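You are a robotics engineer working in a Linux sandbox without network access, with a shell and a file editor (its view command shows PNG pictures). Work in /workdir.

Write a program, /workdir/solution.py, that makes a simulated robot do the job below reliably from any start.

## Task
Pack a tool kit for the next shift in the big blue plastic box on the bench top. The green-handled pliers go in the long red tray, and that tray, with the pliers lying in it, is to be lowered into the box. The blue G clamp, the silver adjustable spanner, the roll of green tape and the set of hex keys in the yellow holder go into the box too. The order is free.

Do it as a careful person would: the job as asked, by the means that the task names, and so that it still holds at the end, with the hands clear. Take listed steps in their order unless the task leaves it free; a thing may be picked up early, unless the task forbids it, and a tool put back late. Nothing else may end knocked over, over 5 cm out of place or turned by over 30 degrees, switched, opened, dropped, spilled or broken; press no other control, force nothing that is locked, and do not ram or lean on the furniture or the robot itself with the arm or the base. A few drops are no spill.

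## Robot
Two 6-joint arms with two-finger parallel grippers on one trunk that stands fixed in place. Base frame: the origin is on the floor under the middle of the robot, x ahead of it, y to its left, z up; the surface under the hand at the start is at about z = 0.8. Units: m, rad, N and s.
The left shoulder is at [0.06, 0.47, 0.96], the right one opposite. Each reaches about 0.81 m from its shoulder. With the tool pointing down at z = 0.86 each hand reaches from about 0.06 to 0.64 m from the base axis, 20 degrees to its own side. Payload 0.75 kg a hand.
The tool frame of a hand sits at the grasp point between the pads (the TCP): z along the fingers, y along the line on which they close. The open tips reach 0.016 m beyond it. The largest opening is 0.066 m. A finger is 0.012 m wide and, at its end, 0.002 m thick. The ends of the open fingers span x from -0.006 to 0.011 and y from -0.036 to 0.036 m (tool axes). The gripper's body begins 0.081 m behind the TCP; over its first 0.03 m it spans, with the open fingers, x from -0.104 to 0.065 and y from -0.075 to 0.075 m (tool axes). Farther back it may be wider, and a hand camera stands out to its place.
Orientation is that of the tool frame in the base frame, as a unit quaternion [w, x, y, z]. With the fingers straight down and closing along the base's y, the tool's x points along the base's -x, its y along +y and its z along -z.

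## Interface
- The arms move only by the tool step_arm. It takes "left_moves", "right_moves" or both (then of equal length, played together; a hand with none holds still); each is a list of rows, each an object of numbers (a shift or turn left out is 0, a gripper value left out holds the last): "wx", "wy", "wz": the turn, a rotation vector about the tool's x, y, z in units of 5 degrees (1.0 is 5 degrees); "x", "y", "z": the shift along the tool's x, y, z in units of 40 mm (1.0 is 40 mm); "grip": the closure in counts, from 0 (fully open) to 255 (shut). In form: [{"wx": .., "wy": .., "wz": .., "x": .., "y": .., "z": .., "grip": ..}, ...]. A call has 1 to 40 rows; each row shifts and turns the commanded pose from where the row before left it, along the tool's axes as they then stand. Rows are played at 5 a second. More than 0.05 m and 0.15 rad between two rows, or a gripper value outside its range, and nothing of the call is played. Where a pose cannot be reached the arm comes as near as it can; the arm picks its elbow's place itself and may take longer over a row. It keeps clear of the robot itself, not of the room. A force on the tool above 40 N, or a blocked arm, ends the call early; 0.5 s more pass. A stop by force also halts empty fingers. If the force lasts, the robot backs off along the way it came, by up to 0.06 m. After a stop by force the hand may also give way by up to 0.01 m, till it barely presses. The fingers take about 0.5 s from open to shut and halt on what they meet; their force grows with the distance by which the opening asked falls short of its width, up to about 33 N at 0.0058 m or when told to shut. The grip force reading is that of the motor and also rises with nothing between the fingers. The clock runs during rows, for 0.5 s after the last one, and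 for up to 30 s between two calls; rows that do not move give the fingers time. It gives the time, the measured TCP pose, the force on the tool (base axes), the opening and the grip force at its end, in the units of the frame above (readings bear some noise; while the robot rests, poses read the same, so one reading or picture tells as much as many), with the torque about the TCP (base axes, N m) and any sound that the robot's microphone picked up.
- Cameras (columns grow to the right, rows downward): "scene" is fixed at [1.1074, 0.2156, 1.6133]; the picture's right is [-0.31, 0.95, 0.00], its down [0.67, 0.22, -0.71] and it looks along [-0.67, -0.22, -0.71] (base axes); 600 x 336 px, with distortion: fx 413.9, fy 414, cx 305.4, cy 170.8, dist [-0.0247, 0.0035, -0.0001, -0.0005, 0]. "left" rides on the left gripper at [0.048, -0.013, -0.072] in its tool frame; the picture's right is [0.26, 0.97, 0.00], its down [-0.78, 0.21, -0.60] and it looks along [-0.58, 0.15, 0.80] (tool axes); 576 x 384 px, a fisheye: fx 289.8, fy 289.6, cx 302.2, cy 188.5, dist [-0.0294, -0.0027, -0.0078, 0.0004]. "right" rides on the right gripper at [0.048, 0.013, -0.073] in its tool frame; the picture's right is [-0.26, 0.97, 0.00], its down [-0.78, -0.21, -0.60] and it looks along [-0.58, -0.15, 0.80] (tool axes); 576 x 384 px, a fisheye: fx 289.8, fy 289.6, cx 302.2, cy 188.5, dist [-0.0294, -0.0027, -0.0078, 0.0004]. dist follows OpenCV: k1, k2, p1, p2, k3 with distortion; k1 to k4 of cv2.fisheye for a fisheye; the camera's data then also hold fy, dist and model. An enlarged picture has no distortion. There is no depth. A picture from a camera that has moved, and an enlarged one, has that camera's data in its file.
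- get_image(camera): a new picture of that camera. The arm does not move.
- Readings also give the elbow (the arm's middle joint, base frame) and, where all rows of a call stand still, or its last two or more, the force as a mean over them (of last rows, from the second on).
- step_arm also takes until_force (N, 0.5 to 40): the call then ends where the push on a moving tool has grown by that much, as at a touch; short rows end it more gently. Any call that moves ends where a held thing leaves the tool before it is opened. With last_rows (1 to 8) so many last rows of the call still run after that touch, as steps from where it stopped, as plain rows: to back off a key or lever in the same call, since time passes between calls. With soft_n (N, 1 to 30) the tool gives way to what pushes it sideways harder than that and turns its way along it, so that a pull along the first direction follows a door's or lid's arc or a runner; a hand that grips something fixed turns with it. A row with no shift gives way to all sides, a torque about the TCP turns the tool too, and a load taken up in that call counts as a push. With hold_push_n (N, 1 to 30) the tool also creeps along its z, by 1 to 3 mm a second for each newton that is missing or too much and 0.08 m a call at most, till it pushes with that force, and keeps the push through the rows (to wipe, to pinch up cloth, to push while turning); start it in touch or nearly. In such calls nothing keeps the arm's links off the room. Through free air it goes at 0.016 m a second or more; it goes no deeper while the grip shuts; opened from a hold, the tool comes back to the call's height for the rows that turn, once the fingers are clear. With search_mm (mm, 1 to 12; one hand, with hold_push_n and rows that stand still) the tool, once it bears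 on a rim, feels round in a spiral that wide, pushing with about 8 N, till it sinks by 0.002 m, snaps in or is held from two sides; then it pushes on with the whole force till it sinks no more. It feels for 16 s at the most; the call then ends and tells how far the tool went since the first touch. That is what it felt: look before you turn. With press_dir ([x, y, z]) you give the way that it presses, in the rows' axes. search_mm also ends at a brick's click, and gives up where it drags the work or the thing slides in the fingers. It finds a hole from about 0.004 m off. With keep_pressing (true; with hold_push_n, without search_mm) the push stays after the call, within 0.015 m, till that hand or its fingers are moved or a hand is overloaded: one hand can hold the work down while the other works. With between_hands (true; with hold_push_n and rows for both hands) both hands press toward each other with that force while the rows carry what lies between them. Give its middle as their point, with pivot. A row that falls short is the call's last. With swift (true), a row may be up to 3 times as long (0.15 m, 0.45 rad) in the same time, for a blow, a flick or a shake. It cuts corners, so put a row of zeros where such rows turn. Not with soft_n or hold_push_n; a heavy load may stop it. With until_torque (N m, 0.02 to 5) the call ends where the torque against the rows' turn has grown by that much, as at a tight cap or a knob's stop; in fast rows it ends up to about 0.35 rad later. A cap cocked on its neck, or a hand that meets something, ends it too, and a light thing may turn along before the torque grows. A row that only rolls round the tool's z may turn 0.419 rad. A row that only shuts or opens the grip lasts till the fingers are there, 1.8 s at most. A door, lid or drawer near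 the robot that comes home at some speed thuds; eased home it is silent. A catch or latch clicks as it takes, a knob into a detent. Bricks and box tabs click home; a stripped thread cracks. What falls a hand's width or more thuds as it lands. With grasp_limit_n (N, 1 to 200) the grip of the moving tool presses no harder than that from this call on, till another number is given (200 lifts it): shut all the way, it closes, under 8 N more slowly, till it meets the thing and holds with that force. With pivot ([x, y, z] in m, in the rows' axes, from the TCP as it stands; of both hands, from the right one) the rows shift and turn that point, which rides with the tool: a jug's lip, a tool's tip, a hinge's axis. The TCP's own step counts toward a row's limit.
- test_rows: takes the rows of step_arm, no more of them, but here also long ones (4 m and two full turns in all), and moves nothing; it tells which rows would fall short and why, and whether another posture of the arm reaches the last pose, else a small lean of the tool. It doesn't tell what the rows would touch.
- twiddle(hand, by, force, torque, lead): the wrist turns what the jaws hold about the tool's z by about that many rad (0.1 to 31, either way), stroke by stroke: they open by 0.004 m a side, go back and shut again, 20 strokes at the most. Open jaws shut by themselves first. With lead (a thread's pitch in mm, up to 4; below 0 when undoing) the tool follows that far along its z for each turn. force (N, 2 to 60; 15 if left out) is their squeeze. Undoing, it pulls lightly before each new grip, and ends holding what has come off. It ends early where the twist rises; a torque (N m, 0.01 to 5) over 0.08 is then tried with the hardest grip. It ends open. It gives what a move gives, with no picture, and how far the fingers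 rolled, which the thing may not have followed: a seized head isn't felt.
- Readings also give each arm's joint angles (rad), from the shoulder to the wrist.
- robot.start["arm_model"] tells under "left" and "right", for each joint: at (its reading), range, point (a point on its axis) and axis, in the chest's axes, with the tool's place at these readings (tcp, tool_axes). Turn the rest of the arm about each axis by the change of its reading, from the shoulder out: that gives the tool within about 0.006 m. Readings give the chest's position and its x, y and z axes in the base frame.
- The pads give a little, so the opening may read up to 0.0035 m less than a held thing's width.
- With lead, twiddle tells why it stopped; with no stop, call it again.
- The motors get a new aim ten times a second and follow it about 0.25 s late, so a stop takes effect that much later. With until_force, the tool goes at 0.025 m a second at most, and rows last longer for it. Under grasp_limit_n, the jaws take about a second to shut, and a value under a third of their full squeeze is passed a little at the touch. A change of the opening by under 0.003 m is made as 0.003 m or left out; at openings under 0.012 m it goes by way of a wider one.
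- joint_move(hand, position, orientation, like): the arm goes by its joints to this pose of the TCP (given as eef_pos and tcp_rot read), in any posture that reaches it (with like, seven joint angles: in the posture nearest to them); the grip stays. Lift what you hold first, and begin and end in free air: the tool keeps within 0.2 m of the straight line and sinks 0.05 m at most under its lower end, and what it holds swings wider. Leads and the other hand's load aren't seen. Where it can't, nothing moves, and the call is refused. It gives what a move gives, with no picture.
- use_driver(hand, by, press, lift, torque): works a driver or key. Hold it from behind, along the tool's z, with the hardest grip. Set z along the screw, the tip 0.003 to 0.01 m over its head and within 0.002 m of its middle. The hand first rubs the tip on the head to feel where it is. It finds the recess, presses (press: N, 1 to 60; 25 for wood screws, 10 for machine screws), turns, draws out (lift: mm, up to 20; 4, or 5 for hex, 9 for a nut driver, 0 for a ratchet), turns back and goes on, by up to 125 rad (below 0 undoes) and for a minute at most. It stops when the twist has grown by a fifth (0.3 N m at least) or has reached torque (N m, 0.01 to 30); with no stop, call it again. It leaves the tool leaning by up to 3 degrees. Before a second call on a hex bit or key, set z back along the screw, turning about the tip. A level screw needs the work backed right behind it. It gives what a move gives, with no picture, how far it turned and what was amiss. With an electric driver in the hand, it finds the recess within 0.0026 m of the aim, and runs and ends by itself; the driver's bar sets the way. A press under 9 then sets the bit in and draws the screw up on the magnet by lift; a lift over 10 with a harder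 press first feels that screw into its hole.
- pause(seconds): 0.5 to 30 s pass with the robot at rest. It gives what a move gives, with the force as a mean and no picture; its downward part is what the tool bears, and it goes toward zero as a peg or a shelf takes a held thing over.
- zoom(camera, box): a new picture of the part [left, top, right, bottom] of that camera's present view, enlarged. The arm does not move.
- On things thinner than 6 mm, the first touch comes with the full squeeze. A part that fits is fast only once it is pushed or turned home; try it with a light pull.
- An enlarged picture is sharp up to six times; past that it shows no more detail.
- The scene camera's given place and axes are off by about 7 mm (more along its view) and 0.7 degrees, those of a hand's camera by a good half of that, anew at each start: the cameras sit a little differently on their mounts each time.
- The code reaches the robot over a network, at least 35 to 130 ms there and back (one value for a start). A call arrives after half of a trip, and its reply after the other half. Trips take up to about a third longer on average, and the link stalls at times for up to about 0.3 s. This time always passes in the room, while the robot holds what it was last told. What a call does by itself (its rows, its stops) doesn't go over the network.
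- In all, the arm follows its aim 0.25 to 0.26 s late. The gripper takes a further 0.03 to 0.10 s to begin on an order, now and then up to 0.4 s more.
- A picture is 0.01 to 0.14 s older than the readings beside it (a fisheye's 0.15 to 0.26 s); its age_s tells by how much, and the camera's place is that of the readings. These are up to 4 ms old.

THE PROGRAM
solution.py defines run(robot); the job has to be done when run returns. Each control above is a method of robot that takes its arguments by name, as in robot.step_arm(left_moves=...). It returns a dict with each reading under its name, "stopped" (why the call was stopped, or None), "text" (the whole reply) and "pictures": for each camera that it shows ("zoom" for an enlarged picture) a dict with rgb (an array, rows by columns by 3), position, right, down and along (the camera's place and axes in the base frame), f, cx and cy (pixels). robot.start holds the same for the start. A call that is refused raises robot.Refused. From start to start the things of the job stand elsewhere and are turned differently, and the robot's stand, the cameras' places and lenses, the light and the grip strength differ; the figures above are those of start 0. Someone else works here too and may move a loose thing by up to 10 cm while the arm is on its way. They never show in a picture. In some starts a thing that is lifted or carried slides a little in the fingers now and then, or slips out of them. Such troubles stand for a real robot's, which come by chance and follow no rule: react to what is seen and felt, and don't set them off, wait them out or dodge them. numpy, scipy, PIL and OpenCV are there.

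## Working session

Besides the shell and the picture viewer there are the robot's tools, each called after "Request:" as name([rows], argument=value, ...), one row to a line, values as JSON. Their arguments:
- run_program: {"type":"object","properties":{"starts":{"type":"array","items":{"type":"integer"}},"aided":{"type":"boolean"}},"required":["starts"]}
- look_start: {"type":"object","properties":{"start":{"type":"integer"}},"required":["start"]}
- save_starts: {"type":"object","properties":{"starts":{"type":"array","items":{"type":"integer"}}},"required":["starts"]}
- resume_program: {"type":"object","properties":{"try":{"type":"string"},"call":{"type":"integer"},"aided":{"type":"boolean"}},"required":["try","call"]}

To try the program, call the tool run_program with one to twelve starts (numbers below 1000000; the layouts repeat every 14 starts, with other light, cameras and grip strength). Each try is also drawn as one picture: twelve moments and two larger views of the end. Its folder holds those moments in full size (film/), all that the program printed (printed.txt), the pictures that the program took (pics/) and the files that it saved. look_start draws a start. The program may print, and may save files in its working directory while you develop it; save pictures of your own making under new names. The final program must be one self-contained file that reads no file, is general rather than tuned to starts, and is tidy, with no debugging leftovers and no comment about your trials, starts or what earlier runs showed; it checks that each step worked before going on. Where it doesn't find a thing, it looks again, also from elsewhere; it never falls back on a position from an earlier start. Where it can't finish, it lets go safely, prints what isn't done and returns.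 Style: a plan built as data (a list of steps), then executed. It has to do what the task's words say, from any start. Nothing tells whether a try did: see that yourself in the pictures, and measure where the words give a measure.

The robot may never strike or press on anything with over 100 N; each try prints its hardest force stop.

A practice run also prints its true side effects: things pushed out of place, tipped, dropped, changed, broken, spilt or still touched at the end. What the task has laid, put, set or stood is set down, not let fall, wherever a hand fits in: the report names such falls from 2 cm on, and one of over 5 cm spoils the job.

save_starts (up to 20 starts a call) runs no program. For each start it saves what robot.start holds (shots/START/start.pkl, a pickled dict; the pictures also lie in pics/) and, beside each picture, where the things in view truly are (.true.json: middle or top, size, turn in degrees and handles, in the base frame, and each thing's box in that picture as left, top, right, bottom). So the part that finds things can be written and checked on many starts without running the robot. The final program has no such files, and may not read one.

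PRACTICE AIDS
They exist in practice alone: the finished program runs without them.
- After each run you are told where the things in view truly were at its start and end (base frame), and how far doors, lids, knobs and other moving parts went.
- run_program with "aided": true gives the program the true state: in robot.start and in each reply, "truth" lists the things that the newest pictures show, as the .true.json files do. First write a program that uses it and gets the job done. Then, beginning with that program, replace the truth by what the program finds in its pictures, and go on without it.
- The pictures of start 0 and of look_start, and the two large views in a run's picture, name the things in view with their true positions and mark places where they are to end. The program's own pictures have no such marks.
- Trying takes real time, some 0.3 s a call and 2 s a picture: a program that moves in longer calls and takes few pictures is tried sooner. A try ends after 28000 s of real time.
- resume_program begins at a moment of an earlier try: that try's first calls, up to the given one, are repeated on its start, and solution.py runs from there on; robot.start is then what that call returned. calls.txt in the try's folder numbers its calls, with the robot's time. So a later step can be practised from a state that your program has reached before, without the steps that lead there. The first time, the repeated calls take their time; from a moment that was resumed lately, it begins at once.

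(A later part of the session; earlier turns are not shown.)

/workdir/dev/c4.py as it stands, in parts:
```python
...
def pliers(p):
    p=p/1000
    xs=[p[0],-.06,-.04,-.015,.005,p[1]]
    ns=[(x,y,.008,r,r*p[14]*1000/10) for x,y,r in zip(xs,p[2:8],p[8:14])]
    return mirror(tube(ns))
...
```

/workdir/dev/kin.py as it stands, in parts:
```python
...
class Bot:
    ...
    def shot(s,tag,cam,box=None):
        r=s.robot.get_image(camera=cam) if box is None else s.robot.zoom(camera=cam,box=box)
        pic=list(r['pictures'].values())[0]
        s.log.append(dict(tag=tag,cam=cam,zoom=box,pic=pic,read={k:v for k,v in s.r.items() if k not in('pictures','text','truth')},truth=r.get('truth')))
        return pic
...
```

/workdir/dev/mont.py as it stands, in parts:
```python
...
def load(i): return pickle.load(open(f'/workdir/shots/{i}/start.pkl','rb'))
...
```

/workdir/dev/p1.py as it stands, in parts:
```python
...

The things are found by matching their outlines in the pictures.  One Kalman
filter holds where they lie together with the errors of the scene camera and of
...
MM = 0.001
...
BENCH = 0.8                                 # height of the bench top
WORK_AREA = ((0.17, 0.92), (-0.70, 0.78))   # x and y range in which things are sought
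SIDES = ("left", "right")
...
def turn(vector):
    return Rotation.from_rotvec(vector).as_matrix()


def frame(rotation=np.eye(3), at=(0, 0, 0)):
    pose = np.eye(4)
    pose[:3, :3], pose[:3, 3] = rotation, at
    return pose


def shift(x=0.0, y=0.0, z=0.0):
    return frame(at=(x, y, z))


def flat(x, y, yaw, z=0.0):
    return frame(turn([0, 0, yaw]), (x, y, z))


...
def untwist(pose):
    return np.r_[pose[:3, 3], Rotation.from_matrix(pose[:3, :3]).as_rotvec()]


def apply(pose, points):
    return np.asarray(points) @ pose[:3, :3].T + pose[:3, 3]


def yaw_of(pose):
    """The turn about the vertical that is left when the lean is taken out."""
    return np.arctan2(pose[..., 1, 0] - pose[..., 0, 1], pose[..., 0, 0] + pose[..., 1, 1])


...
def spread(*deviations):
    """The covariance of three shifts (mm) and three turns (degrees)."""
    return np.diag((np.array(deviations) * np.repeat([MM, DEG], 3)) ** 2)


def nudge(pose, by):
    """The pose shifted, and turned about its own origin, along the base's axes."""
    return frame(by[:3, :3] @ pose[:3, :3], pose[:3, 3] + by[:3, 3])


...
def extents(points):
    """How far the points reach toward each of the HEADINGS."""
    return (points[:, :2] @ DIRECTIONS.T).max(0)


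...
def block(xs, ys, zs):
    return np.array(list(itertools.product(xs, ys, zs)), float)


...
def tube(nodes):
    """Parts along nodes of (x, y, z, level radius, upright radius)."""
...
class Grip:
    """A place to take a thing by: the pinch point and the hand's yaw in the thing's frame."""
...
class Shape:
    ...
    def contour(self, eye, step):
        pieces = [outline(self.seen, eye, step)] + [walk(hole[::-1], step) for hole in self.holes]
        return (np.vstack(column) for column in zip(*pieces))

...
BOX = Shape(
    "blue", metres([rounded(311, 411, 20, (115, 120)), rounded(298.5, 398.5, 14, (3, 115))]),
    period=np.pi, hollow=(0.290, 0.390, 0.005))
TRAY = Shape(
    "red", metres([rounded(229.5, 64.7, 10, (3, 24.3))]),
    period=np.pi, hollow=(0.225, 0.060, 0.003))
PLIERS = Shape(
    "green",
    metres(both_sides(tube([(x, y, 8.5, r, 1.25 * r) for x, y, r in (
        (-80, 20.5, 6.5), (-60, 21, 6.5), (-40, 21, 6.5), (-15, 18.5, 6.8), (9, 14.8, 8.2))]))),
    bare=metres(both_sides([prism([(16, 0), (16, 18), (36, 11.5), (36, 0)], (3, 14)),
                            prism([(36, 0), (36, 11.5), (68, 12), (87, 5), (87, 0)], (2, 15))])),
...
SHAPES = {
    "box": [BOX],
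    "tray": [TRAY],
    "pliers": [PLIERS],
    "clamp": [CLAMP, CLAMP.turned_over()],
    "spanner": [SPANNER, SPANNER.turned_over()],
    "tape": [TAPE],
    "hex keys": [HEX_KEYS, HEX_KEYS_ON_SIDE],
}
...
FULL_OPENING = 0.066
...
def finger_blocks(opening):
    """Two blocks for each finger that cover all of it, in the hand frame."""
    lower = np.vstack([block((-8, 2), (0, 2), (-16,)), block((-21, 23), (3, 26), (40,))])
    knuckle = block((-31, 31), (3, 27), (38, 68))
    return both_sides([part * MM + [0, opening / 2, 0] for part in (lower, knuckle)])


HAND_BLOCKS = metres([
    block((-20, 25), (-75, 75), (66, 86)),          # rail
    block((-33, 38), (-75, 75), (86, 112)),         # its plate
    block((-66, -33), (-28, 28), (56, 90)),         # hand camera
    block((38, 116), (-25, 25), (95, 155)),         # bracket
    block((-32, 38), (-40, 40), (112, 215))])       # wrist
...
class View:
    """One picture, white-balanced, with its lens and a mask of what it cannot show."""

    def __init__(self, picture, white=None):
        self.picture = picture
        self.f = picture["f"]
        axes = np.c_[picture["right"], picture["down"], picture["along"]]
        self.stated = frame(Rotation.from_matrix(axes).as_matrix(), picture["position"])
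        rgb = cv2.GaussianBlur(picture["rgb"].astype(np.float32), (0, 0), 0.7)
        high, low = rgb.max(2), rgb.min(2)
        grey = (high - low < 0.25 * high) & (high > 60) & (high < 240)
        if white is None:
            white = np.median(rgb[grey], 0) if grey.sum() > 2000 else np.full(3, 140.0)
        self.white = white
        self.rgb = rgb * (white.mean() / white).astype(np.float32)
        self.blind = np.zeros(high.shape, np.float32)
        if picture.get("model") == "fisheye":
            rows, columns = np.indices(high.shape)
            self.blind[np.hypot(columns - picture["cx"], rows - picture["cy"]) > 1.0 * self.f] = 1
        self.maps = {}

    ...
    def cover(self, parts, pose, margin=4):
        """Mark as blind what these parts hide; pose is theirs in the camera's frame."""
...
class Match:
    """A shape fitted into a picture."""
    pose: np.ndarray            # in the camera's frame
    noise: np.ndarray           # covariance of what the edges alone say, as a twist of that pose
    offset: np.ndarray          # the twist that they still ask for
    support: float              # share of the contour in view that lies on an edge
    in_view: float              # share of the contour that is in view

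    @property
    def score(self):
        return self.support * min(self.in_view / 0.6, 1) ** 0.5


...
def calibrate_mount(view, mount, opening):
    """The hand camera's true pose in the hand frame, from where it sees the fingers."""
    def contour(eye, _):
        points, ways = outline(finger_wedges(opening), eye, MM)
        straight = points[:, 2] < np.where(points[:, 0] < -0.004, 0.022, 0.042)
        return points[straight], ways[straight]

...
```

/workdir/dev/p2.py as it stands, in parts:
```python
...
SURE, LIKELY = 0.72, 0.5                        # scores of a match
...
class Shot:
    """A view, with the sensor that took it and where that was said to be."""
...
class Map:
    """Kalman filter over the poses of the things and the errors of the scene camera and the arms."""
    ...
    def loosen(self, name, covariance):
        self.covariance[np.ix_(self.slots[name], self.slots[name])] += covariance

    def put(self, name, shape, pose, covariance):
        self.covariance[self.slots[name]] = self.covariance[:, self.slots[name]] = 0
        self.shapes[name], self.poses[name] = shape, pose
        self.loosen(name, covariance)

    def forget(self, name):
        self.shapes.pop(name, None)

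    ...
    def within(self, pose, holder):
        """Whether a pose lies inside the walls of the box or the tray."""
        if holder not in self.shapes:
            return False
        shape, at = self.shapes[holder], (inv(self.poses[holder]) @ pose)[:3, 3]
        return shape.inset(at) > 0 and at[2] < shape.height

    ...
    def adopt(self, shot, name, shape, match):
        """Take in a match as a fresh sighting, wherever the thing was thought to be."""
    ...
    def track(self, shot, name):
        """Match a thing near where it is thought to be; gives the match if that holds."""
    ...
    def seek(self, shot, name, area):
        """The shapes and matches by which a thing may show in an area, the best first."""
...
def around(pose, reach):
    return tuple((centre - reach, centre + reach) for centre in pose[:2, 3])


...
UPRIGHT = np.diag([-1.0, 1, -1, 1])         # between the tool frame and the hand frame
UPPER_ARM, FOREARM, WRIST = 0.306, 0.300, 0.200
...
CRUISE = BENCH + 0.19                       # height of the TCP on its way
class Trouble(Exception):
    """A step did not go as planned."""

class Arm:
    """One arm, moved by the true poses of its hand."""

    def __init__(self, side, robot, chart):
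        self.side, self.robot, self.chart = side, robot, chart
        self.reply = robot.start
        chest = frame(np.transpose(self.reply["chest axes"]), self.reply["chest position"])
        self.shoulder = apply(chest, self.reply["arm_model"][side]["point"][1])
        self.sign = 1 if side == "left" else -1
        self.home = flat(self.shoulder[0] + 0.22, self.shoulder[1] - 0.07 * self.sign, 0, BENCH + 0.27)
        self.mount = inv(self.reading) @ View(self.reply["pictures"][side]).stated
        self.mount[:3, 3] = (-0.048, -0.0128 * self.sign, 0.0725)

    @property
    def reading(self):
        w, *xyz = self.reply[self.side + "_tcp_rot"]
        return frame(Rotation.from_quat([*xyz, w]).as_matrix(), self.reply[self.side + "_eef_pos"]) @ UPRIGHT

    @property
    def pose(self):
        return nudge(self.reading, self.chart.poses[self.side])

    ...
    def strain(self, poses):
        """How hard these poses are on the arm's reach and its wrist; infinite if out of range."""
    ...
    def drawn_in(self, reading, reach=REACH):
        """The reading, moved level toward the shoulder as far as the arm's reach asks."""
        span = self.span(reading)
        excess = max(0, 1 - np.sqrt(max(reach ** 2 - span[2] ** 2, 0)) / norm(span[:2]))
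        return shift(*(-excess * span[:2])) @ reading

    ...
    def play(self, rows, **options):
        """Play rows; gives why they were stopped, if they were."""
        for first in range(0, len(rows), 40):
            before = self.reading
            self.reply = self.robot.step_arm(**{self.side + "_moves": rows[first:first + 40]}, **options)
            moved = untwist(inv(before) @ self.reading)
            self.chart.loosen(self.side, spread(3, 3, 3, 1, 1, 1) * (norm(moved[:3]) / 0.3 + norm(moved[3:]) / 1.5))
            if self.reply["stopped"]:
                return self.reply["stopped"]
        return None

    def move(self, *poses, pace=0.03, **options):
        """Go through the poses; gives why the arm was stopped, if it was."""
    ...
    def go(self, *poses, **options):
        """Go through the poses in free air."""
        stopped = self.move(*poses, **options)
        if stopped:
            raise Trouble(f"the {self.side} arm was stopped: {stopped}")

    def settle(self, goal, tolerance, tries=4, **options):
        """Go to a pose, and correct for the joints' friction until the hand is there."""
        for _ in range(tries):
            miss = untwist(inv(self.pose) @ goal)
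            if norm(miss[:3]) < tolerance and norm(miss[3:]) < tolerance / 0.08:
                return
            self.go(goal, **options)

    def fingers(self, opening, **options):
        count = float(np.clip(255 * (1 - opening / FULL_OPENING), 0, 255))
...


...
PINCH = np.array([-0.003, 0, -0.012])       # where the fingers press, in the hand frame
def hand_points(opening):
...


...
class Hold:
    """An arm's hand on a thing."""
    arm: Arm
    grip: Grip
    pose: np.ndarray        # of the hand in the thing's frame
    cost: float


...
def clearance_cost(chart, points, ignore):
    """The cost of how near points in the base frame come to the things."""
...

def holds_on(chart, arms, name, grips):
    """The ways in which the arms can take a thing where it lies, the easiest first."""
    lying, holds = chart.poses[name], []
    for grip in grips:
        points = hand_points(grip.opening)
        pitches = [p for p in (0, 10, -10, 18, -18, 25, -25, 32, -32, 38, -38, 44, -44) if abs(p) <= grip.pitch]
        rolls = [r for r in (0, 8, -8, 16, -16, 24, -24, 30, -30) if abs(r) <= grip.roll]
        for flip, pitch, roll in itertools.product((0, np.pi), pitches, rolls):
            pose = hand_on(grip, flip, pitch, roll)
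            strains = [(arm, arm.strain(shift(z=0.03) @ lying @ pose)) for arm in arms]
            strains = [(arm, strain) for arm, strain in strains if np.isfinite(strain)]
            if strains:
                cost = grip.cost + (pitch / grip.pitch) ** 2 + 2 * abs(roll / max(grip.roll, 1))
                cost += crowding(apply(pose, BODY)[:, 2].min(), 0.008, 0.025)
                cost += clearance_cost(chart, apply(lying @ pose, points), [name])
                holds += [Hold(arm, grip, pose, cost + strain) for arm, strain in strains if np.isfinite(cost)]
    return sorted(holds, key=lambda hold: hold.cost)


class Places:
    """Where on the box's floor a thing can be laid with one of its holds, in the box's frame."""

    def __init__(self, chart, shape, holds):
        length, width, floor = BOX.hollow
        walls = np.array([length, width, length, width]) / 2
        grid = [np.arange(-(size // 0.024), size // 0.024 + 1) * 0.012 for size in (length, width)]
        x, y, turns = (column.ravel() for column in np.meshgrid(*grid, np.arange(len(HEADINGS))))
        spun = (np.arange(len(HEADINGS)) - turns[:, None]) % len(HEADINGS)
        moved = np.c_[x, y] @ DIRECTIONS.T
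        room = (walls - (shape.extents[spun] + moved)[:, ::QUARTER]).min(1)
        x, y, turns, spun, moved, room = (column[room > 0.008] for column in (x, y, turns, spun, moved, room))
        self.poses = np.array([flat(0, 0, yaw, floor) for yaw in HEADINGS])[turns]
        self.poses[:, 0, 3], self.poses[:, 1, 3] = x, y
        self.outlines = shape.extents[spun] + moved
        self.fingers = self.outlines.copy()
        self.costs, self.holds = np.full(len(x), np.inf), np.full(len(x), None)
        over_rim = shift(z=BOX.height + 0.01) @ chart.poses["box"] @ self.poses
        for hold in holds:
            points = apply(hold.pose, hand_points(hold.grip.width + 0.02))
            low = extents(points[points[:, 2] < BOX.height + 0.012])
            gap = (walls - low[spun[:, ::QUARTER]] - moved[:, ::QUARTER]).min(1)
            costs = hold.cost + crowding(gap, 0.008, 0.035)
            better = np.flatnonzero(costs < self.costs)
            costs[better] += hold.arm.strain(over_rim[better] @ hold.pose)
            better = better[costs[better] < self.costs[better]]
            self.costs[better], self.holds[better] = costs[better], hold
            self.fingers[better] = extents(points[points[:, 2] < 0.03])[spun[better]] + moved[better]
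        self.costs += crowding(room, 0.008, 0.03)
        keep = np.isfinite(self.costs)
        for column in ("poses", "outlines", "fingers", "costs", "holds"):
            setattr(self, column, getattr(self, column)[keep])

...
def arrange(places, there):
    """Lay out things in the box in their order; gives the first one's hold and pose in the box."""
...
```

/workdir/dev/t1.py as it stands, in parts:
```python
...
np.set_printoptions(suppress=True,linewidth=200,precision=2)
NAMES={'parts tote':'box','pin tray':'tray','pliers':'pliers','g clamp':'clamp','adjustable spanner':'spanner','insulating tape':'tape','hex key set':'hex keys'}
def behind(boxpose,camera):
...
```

```bash
cd /workdir/dev; python - <<'E'
s=open('p2.py').read()
s=s.replace('''class Arm:
    """One arm, moved by the true poses of its hand."""

    def __init__(self, side, robot, chart):
        self.side, self.robot, self.chart = side, robot, chart
        self.reply = robot.start
        chest = frame(np.transpose(self.reply["chest axes"]), self.reply["chest position"])
        self.shoulder = apply(chest, self.reply["arm_model"][side]["point"][1])
''','''class Link:
    """The robot, with its latest readings."""

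    def __init__(self, robot):
        self.robot, self.readings = robot, robot.start

    def call(self, control, **arguments):
        try:
            reply = getattr(self.robot, control)(**arguments)
        except self.robot.Refused as refusal:
            raise Trouble(f"{control} was refused: {refusal}") from refusal
        if "left_eef_pos" in reply:
            self.readings = reply
        return reply


class Arm:
    """One arm, moved by the true poses of its hand."""

    def __init__(self, side, link, chart):
        self.side, self.link, self.chart = side, link, chart
        self.load = None                    # the Hold by which it carries a thing
        start = link.readings
        chest = frame(np.transpose(start["chest axes"]), start["chest position"])
        self.shoulder = apply(chest, start["arm_model"][side]["point"][1])
''')
s=s.replace('View(self.reply["pictures"][side])','View(start["pictures"][side])')
s=s.replace('''        w, *xyz = self.reply[self.side + "_tcp_rot"]
        return frame(Rotation.from_quat([*xyz, w]).as_matrix(), self.reply[self.side + "_eef_pos"]) @ UPRIGHT
''','''        w, *xyz = self.read("tcp_rot")
        return frame(Rotation.from_quat([*xyz, w]).as_matrix(), self.read("eef_pos")) @ UPRIGHT
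''')
s=s.replace('''    @property
    def width(self):
        return self.reply[self.side + "_width"]
''','''    def read(self, name):
        return self.link.readings[f"{self.side}_{name}"]

    def parts(self):
        """The hand and the forearm as convex parts in the base frame."""
        ends = np.array([self.read("elbow"), apply(self.pose, (0, 0, WRIST))])
        hand = [apply(self.pose, part) for part in HAND_BLOCKS + finger_blocks(self.read("width"))]
        return hand + tube([(*end, 0.045, 0.045) for end in ends])
''')
s=s.replace('''            self.reply = self.robot.step_arm(**{self.side + "_moves": rows[first:first + 40]}, **options)
''','''            reply = self.link.call("step_arm", **{self.side + "_moves": rows[first:first + 40]}, **options)
''').replace('''            if self.reply["stopped"]:
                return self.reply["stopped"]''','''            if reply["stopped"]:
                return reply["stopped"]''')
s=s.replace('''    arm: Arm
    grip: Grip
''','''    arm: Arm
    name: str
    shape: Shape
    grip: Grip
''').replace("Hold(arm, grip, pose, cost + strain) for arm, strain in strains if np.isfinite(cost)]","Hold(arm, name, chart.shapes[name], grip, pose, cost + strain)\n                          for arm, strain in strains if np.isfinite(cost)]")
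s=s.replace('''def holds_on(chart, arms, name, grips):
    """The ways in which the arms can take a thing where it lies, the easiest first."""
    lying, holds = chart.poses[name], []
    for grip in grips:
''','''def tray_grips(chart):
    """Pinches of the tray's long walls, the cheapest beside the weight of the pliers."""
    weight = apply(inv(chart.poses["tray"]) @ chart.poses["pliers"], (0.012, 0, 0))[0] * 0.75
    return [Grip(x, y, 0, 0.0025, 0.014, 0.006, ((x - weight) / 0.03) ** 2, roll=8)
            for x in weight + np.arange(-0.04, 0.041, 0.01) for y in (-0.031, 0.031)]


def holds_on(chart, arms, name):
    """The ways in which the arms can take a thing where it lies, the easiest first."""
    lying, holds = chart.poses[name], []
    for grip in tray_grips(chart) if name == "tray" else chart.shapes[name].grips:
''')
s=s.replace('''    def __init__(self, chart, shape, holds):
        length, width, floor = BOX.hollow
''','''    def __init__(self, chart, holds):
        shape = holds[0].shape
        length, width, floor = BOX.hollow
''')
open('p2.py','w').write(s)
E
cat > p3.py <<'E'


# ---------------------------------------------------------------- the job

def at_height(pose, z):
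    return shift(z=z - pose[2, 3]) @ pose


def apart(a, b):
    """How far two poses differ, with a turn counted at 0.1 m from its axis."""
    difference = untwist(inv(a) @ b)
    return norm(difference[:3]) + 0.1 * norm(difference[3:])


class Job:
    """The skills of which the plan is made."""

    def __init__(self, robot):
        self.link, self.chart = Link(robot), Map()
        self.arms = [Arm(side, self.link, self.chart) for side in SIDES]
        self.start = robot.start["pictures"]
        self.scene = View(self.start["scene"])
        self.whites = {}

    # ---- looking

    def hand_shot(self, arm, picture=None):
        if picture is None:
            self.link.call("pause", seconds=0.5)
            picture = self.link.call("get_image", camera=arm.side)["pictures"][arm.side]
        view = View(picture, self.whites.get(arm.side))
        view.cover(finger_blocks(arm.read("width")), inv(arm.mount))
        shot = Shot(view, arm.side, arm.reading, arm.mount)
        if arm.load:
            self.check_load(arm, shot)
            view.cover(arm.load.shape.seen + arm.load.shape.bare, inv(arm.load.pose @ arm.mount))
        return shot

    def scene_shot(self, area):
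        """An enlarged picture of an area of the bench, or None if the scene camera does not see it."""
        camera = nudge(self.scene.stated, self.chart.poses["scene"])
        pixels = self.scene.pixels(apply(inv(camera), block(*area, (BENCH, BENCH + 0.03))))
        size = self.scene.blind.shape[::-1]
        low, high = np.clip(pixels.min(0), 0, size), np.clip(pixels.max(0), 0, size)
        if (high - low).min() < 20:
            return None
        reply = self.link.call("zoom", camera="scene", box=[int(edge) for edge in (*low, *high)])
        view = View(reply["pictures"]["zoom"], self.scene.white)
        shot = Shot(view, "scene", view.stated, np.eye(4))
        for arm in self.arms:
            view.cover(arm.parts(), inv(self.chart.camera(shot)))
        return shot

    def search(self, name, shots, area):
        """Put a thing on the map where it shows best in these shots."""
        best = None
        for shot in filter(None, shots):
            for shape, match in self.chart.seek(shot, name, area)[:1]:
                if best is None or match.score > best[2].score:
                    best = shot, shape, match
            if best and best[2].score > 0.85:
                break
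        if best is None or best[2].score < LIKELY:
            return False
        self.chart.adopt(best[0], name, *best[1:])
        return True

    def refresh(self, shot, target):
        """Bring the map up to date with a shot; tells whether it showed the target."""
        chart, shown = self.chart, False
        if target in chart.shapes and target != "box":
            chart.loosen(target, spread(4, 4, 0, 0, 0, 3))
        for name in [name for name in SHAPES if name in chart.shapes]:
            match = chart.track(shot, name)
            if not match and name == target:
                for shape, other in chart.seek(shot, name, around(chart.poses[name], 0.12))[:1]:
                    if other.score > SURE:
                        chart.adopt(shot, name, shape, other)
                        match = other
            shown |= name == target and bool(match)
        return shown

    def lookout(self, arm, point, bearing=0.0):
        """A pose from which the hand camera sees a point on the bench."""
        heading = np.arctan2(*(point[:2] - arm.shoulder[:2])[::-1]) + bearing
        return arm.drawn_in(flat(*point[:2], heading, CRUISE + 0.01) @ shift(x=-0.06), 0.575)

    def nearest_arm(self, point):
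        return min(self.arms, key=lambda arm: norm(point[:2] - arm.shoulder[:2]))

    def vantages(self):
        """Shots that together cover the work area, from ever more places."""
        for arm in self.arms:
            self.travel(arm, arm.home)
        for ys in ((-0.6, -0.1), (0.1, 0.6), (-0.25, 0.25)):
            yield self.scene_shot(((0.25, 0.8), ys))
        for arm in self.arms:
            yield self.hand_shot(arm)
        for point in itertools.product((0.4, 0.62), (-0.5, -0.3, -0.1, 0.1, 0.3, 0.5)):
            arm = self.nearest_arm(np.array(point))
            self.travel(arm, self.lookout(arm, np.array(point)))
            yield self.hand_shot(arm)

    def inspect(self, name):
        """Look at a thing from above; if it is not where it was, seek it."""
        for bearing in (0, 0.5, -0.5):
            if name not in self.chart.shapes and not self.search(name, self.vantages(), WORK_AREA):
                break
            point = self.chart.poses[name][:3, 3]
            arm = self.nearest_arm(point)
            self.travel(arm, self.lookout(arm, point, bearing))
            if self.refresh(self.hand_shot(arm), name):
                return
            self.chart.forget(name)
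        raise Trouble(f"the {name} cannot be found")

    def survey(self):
        shot = Shot(self.scene, "scene", self.scene.stated, np.eye(4))
        self.search("box", [shot], WORK_AREA)
        for arm in self.arms:
            view = View(self.start[arm.side])
            arm.mount, _ = calibrate_mount(view, arm.mount, arm.read("width"))
            self.refresh(self.hand_shot(arm, self.start[arm.side]), "box")
        shots = list(itertools.islice(self.vantages(), 5))
        for arm, shot in zip(self.arms, shots[3:]):
            self.whites[arm.side] = shot.view.white
        for name in SHAPES:
            if name in self.chart.shapes or self.search(name, shots, WORK_AREA):
                for shot in filter(None, shots):
                    self.chart.track(shot, name)

    # ---- handling

    def rise(self, arm):
        if arm.pose[2, 3] < CRUISE - 0.02:
            arm.go(at_height(arm.pose, CRUISE), pace=0.015)

    def travel(self, arm, goal):
        for other in self.arms:
            if other is not arm and apart(other.pose, other.home) > 0.05:
                self.rise(other)
                other.go(other.home)
        if apart(arm.pose, goal) > 0.02:
            self.rise(arm)
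            arm.go(goal, pace=0.02 if arm.load else 0.03)

    def check_load(self, arm, shot):
        """Measure how the carried thing lies in the hand."""
        hold = arm.load
        pivot = hold.pose @ shift(*PINCH)
        match = fit(shot.view, hold.shape.colour, hold.shape.contour, inv(hold.pose @ arm.mount),
                    spread(5, 3, 4, 6, 10, 5), 40, pivot=pivot)
        if match.support > LIKELY:
            hold.pose = inv(arm.mount @ match.pose)

    def pick(self, hold):
        arm, name, chart = hold.arm, hold.name, self.chart
        planned = chart.poses[name] @ hold.pose
        arm.fingers(hold.grip.opening)
        self.travel(arm, at_height(planned, CRUISE))
        self.refresh(self.hand_shot(arm), None)
        arm.go(at_height(chart.poses[name] @ hold.pose, CRUISE))
        arm.go(shift(z=0.04) @ chart.poses[name] @ hold.pose, until_force=25)
        if not self.refresh(self.hand_shot(arm), name) or apart(chart.poses[name] @ hold.pose, planned) > 0.025:
            raise Trouble(f"the {name} is no longer where it was")
        goal = chart.poses[name] @ hold.pose
        arm.settle(shift(z=0.025) @ goal, 1.5 * MM, until_force=20)
        arm.go(shift(z=0.003) @ goal, until_force=20)
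        arm.settle(goal, 1.5 * MM, until_force=20)
        arm.fingers(0)
        if abs(arm.read("width") - hold.grip.width) > 0.012:
            raise Trouble(f"the fingers missed the {name}")
        arm.load = replace(hold, pose=inv(chart.poses[name]) @ arm.pose)
        chart.forget(name)
        if name == "tray":
            self.rider = inv(chart.poses["tray"]) @ chart.poses["pliers"]
            chart.forget("pliers")
        arm.go(shift(z=0.04) @ arm.pose, pace=0.008)
        self.hand_shot(arm)
        return arm

    def lay(self, arm, hold, holder, seat, tolerance):
        """Set the carried thing down at a pose in the holder's frame."""
        chart = self.chart

        def goal():
            level = inv(arm.load.pose) if holder == "tray" else inv(hold.pose)
            return chart.poses[holder] @ seat @ inv(level)

        self.travel(arm, at_height(goal(), CRUISE))
        self.refresh(self.hand_shot(arm), holder)
        arm.go(at_height(goal(), CRUISE))
        for height in (0.05, 0.03) if holder == "tray" else (0.03,):
            arm.go(shift(z=height) @ goal(), until_force=25)
            self.refresh(self.hand_shot(arm), holder)
            arm.settle(shift(z=height) @ goal(), tolerance, until_force=20)
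        arm.move(goal(), until_force=15)
        arm.settle(goal(), 2 * MM, 2, until_force=20)
        arm.fingers(arm.read("width") + 0.012)
        arm.load = None
        chart.put(hold.name, hold.shape, chart.poses[holder] @ seat, spread(6, 6, 1, 1, 1, 4))
        if hold.name == "tray":
            chart.put("pliers", PLIERS, chart.poses["tray"] @ self.rider, spread(6, 6, 1, 1, 1, 4))
        arm.go(shift(z=0.04) @ arm.pose, pace=0.008)
        self.rise(arm)
        arm.fingers(FULL_OPENING)

    def lay_in_tray(self, name):
        self.inspect("tray")
        self.inspect(name)
        options = []
        for hold, yaw in itertools.product(holds_on(self.chart, self.arms, name), (0, np.pi)):
            seat = flat(0, 0, yaw, TRAY.hollow[2]) @ shift(x=-0.016)
            goal = self.chart.poses["tray"] @ seat @ hold.pose
            cost = hold.cost + hold.arm.strain(shift(z=0.05) @ goal)
            cost += clearance_cost(self.chart, apply(goal, hand_points(hold.grip.width + 0.012)), [name, "tray"])
            options.append((cost + (hold.pose[0, 0] > 0), hold, seat))
        cost, hold, seat = min(options, key=lambda option: option[0])
        self.lay(self.pick(hold), hold, "tray", seat, 1 * MM)
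        self.inspect(name)

    def pack(self, name, later):
        chart = self.chart
        self.inspect(name)
        places = [Places(chart, holds_on(chart, self.arms, other)[:150]) for other in [name] + later]
        there = [extents(apply(inv(chart.poses["box"]) @ chart.poses[other], shape.corners))
                 for other, shape in chart.shapes.items() if other != "box" and chart.within(chart.poses[other], "box")]
        hold, seat = arrange(places, there)
        self.lay(self.pick(hold), hold, "box", seat, 3 * MM)
        self.inspect(name)


def run(robot):
    job = Job(robot)
    job.survey()
    order = ["tray", "hex keys", "tape", "clamp", "spanner"]
    for k, name in enumerate(["pliers"] + order):
        try:
            job.lay_in_tray(name) if k == 0 else job.pack(name, order[k:])
        except Trouble as trouble:
            print(name, trouble)
            for arm in job.arms:
                arm.fingers(arm.read("width") + 0.012)
                arm.load = None
                job.rise(arm)
    for arm in job.arms:
        job.travel(arm, arm.home)
E
cat > devlog.py <<'E'
"""Development harness: logs what main.py does, with overlays, and compares with the truth when aided."""
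import sys,time,os,pickle,traceback
import numpy as np, cv2
import main as M
from numpy.linalg import inv,norm
np.set_printoptions(suppress=True,linewidth=200,precision=1)
NAMES={'parts tote':'box','pin tray':'tray','pliers':'pliers','g clamp':'clamp','adjustable spanner':'spanner','insulating tape':'tape','hex key set':'hex keys','oil bottle':'bottle'}
S=dict(n=0,truth={},t=0,views=[],job=None,calls=0)
F=None
def log(*a):
    print(f"[{S['t']:6.1f}]",*a,file=F,flush=True)
def p6(T):
    yaw=M.yaw_of(T); lean=M.untwist(M.frame(M.turn([0,0,-yaw])@T[:3,:3]))[3:5]
    return '(%.1f %.1f %.1f | %.1f %.1f yaw %.1f)'%(*(T[:3,3]*1000),*np.degrees(lean),np.degrees(yaw))
def wrap(obj,name,after=None,before=None):
    f=getattr(obj,name)
    def g(*a,**k):
        if before: before(*a,**k)
        r=f(*a,**k)
        if after: after(r,*a,**k)
        return r
    setattr(obj,name,g)
def flush():
    for v in S['views']:
        cv2.imwrite(f'ov/{v.number:03d}.jpg',v.draw,[cv2.IMWRITE_JPEG_QUALITY,88])
    S['views']=S['views'][-6:]
def draw(view,colour,contour,m,label,col):
    if not hasattr(view,'draw'): return
    eye=inv(m.pose)[:3,3]; pts,ways=contour(eye,max(.003,5*norm(eye)/view.f))
    uv=view.pixels(M.apply(m.pose,pts))
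    for u in uv:
        if np.isfinite(u).all() and abs(u).max()<2000: cv2.circle(view.draw,(int(round(u[0])),int(round(u[1]))),1,col,-1)
    c=np.clip(np.median(uv,0),[0,12],[480,370]); cv2.putText(view.draw,label,(int(c[0]),int(c[1])),0,.4,col,1)
def install(robot):
    global F
    F=open('log.txt','w'); os.makedirs('ov',exist_ok=True); os.makedirs('shots',exist_ok=True)
    def truth(r):
        for t in r.get('truth') or []:
            if t['name'] in NAMES: S['truth'][NAMES[t['name']]]=t
    truth(robot.start)
    def view_init(r,v,pic,*a,**k):
        v.number=S['n']; S['n']+=1; v.draw=np.ascontiguousarray(pic['rgb'][...,::-1]); S['views'].append(v)
        cv2.putText(v.draw,str(v.number),(4,16),0,.6,(0,255,255),2)
    wrap(M.View,'__init__',view_init)
    def called(r,link,control,**k):
        S['t']=r.get('t',S['t']); truth(r); S['calls']+=1
        if control=='step_arm':
            for side in M.SIDES:
                rows=k.get(side+'_moves')
                if rows:
                    o={a:b for a,b in k.items() if 'moves' not in a}
                    log(f"   #{S['calls']} {side[0]} rows {len(rows)} {o if o else ''} F {np.array(r[side+'_contact_force'])} w {r[side+'_width']*1000:.1f}",'grip %s'%rows[0]['grip'] if 'grip' in rows[0] else '','STOP '+r['stopped'] if r['stopped'] else '')
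            extra=[l for l in r['text'].split('\n') if l and not l.startswith(('t:','left_','right_','chest'))]
            if extra: log('   TEXT',extra)
    wrap(M.Link,'call',called)
    def moved(r,arm,*poses,**k):
        d=M.untwist(inv(poses[-1])@arm.pose)
        log(f"      -> {p6(poses[-1])} miss {(arm.pose[:3,3]-poses[-1][:3,3])*1000} {np.degrees(norm(d[3:])):.1f}")
    wrap(M.Arm,'move',moved)
    fit=M.fit
    def fit2(view,colour,contour,*a,**k):
        m=fit(view,colour,contour,*a,**k); S['last']=(view,colour,contour,m); return m
    M.fit=fit2
    def err(chart,name):
        t=S['truth'].get(name)
        if not t: return ''
        P=chart.poses[name]; c=P[:3,3]+(P[:3,1]*-.0075 if name=='pliers' else 0); per=chart.shapes[name].period
        return 'err %s yaw %.1f'%((c-[*t['centre'][:2],t['foot_top_z'][0]])*1000,np.degrees(M.wrap(M.yaw_of(P)-np.radians(t['yaw']),per)) if per else 0)
    def tracked(r,chart,shot,name):
        m=S['last'][3]
        if m.in_view>.1:
            draw(*S['last'],f'{name} {m.support:.2f}',(0,255,0) if r else (0,0,255))
            log(f"  v{shot.view.number} {shot.sensor} track {name} {m.support:.2f}/{m.in_view:.2f} {'ok' if r else 'FAIL'} {p6(chart.poses[name])} {err(chart,name)}")
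    wrap(M.Map,'track',tracked)
    def sought(r,chart,shot,name,area):
        log(f"  v{shot.view.number} {shot.sensor} seek {name}",[f'{m.support:.2f}/{m.in_view:.2f}@{((chart.camera(shot)@m.pose)[:2,3]*1000).round()}' for s,m in r[:3]])
        for s,m in r[:1]: draw(shot.view,s.colour,s.contour,m,f'{name}? {m.score:.2f}',(255,0,255))
    wrap(M.Map,'seek',sought)
    wrap(M.Map,'adopt',lambda r,chart,shot,name,*a:log(f"  v{shot.view.number} adopt {name} {p6(chart.poses[name])} {err(chart,name)}"))
    def shot_done(r,job,*a,**k):
        if r is None: return
        v=r.view; e=cv2.Canny((v.blind*255).astype(np.uint8),50,100)>0; v.draw[e]=(255,255,0)
        loads={a.side:(a.load.name,a.load.pose,M.SHAPES[a.load.name].index(a.load.shape),a.read('width')) for a in job.arms if a.load}
        pickle.dump(dict(pic=v.picture,white=v.white,blind=np.packbits(v.blind>0),sensor=r.sensor,anchor=r.anchor,mount=r.mount,poses=job.chart.poses,cov=job.chart.covariance,shapes={n:M.SHAPES[n].index(s) for n,s in job.chart.shapes.items()},loads=loads,truth=dict(S['truth']),widths={a.side:a.read('width') for a in job.arms}),open(f'shots/{v.number:03d}.pkl','wb'))
        flush()
    wrap(M.Job,'hand_shot',shot_done); wrap(M.Job,'scene_shot',shot_done)
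    def loaded(r,job,arm,shot):
        m=S['last'][3]; draw(*S['last'],f'held {m.support:.2f}',(0,255,255))
        log(f"  v{shot.view.number} held {m.support:.2f}/{m.in_view:.2f} in hand {p6(inv(arm.load.pose))} world {p6(arm.pose@inv(arm.load.pose))}")
    wrap(M.Job,'check_load',loaded)
    wrap(M.Job,'pick',before=lambda job,h:log(f"PICK {h.name} {h.arm.side} cost {h.cost:.2f} hand {p6(h.pose)} armerr {np.degrees(M.untwist(job.chart.poses[h.arm.side])[3:])} {job.chart.poses[h.arm.side][:3,3]*1000}"))
    wrap(M.Job,'lay',before=lambda job,*a:log("LAY",[p6(x) for x in a if isinstance(x,np.ndarray)]))
    wrap(M.Job,'inspect',before=lambda job,n:log("INSPECT",n,'cpu %.0f'%time.process_time()))
    wrap(M.Trouble,'__init__',before=lambda t,*a:log("TROUBLE",*a))
def run(robot):
    install(robot)
    try: M.run(robot)
    except Exception:
        traceback.print_exc(); log(traceback.format_exc())
    flush(); log('END cpu %.0f calls %d views %d'%(time.process_time(),S['calls'],S['n']))
E
cat > ../solution.py <<'E'
import sys; sys.path.insert(0,'/workdir/dev')
from devlog import run
E
cat p1.py p2.py p3.py > main.py; python -c "import devlog"
```

```text
(no output)
```

Request:
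run_program(starts=[0], aided=true)

```text
start 0: the program ran to its end; ended at 671 s after 341 calls; force stops 0; side effects: pin tray was dropped, not set down; pin tray was let fall 17 cm into its place; picture: runs/006_start0/film.png
truly, at the start (base frame, m): pliers middle [0.38, 0.388, 0.808], turned 123.0 degrees; pin tray middle [0.538, 0.212, 0.812], turned -174.0 degrees; parts tote middle [0.44, -0.05, 0.86], turned -90.0 degrees; g clamp middle [0.415, -0.331, 0.813], turned 5.0 degrees; adjustable spanner middle [0.464, -0.45, 0.808], turned -170.0 degrees; insulating tape middle [0.66, -0.322, 0.809], turned 139.0 degrees; hex key set middle [0.601, 0.332, 0.814], turned -39.0 degrees
truly, at the end (base frame, m): pliers middle [0.336, 0.409, 0.812], turned 148.0 degrees; pin tray middle [0.309, 0.41, 0.812], turned 152.0 degrees; parts tote middle [0.44, -0.05, 0.86], turned -90.0 degrees; g clamp middle [0.348, -0.043, 0.831], turned 59.0 degrees; adjustable spanner middle [0.464, -0.45, 0.808], turned -170.0 degrees; insulating tape middle [0.66, -0.322, 0.809], turned 139.0 degrees; hex key set middle [0.398, -0.046, 0.818], turned -44.0 degrees
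truly, parts that move: emergency stop slides from 0 (shut) to 8 (open) mm: -0 at the start, -0 to -0 on the way, -0 at the end; line stop button slides from 0 (shut) to 6 (open) mm: -0 at the start, -0 to -0 on the way, -0 at the end; line start button slides from 0 (shut) to 6 (open) mm: -0 at the start, -0 to -0 on the way, -0 at the end
pliers the pliers cannot be found
tray the tray is no longer where it was
hex keys the left arm was stopped: stopped in row 3 (left hand): the force on the tool changed by as much as was asked; the commanded pose now lies on the row's line, as far along as the tool got
tape the right arm was stopped: stopped in row 1 (right hand): the force on the tool changed by as much as was asked; the commanded pose now lies on the row's line, as far along as the tool got
clamp the clamp cannot be found
spanner the right arm was stopped: stopped in row 2 (right hand): the force on the tool changed by as much as was asked; the commanded pose now lies on the row's line, as far along as the tool got
```

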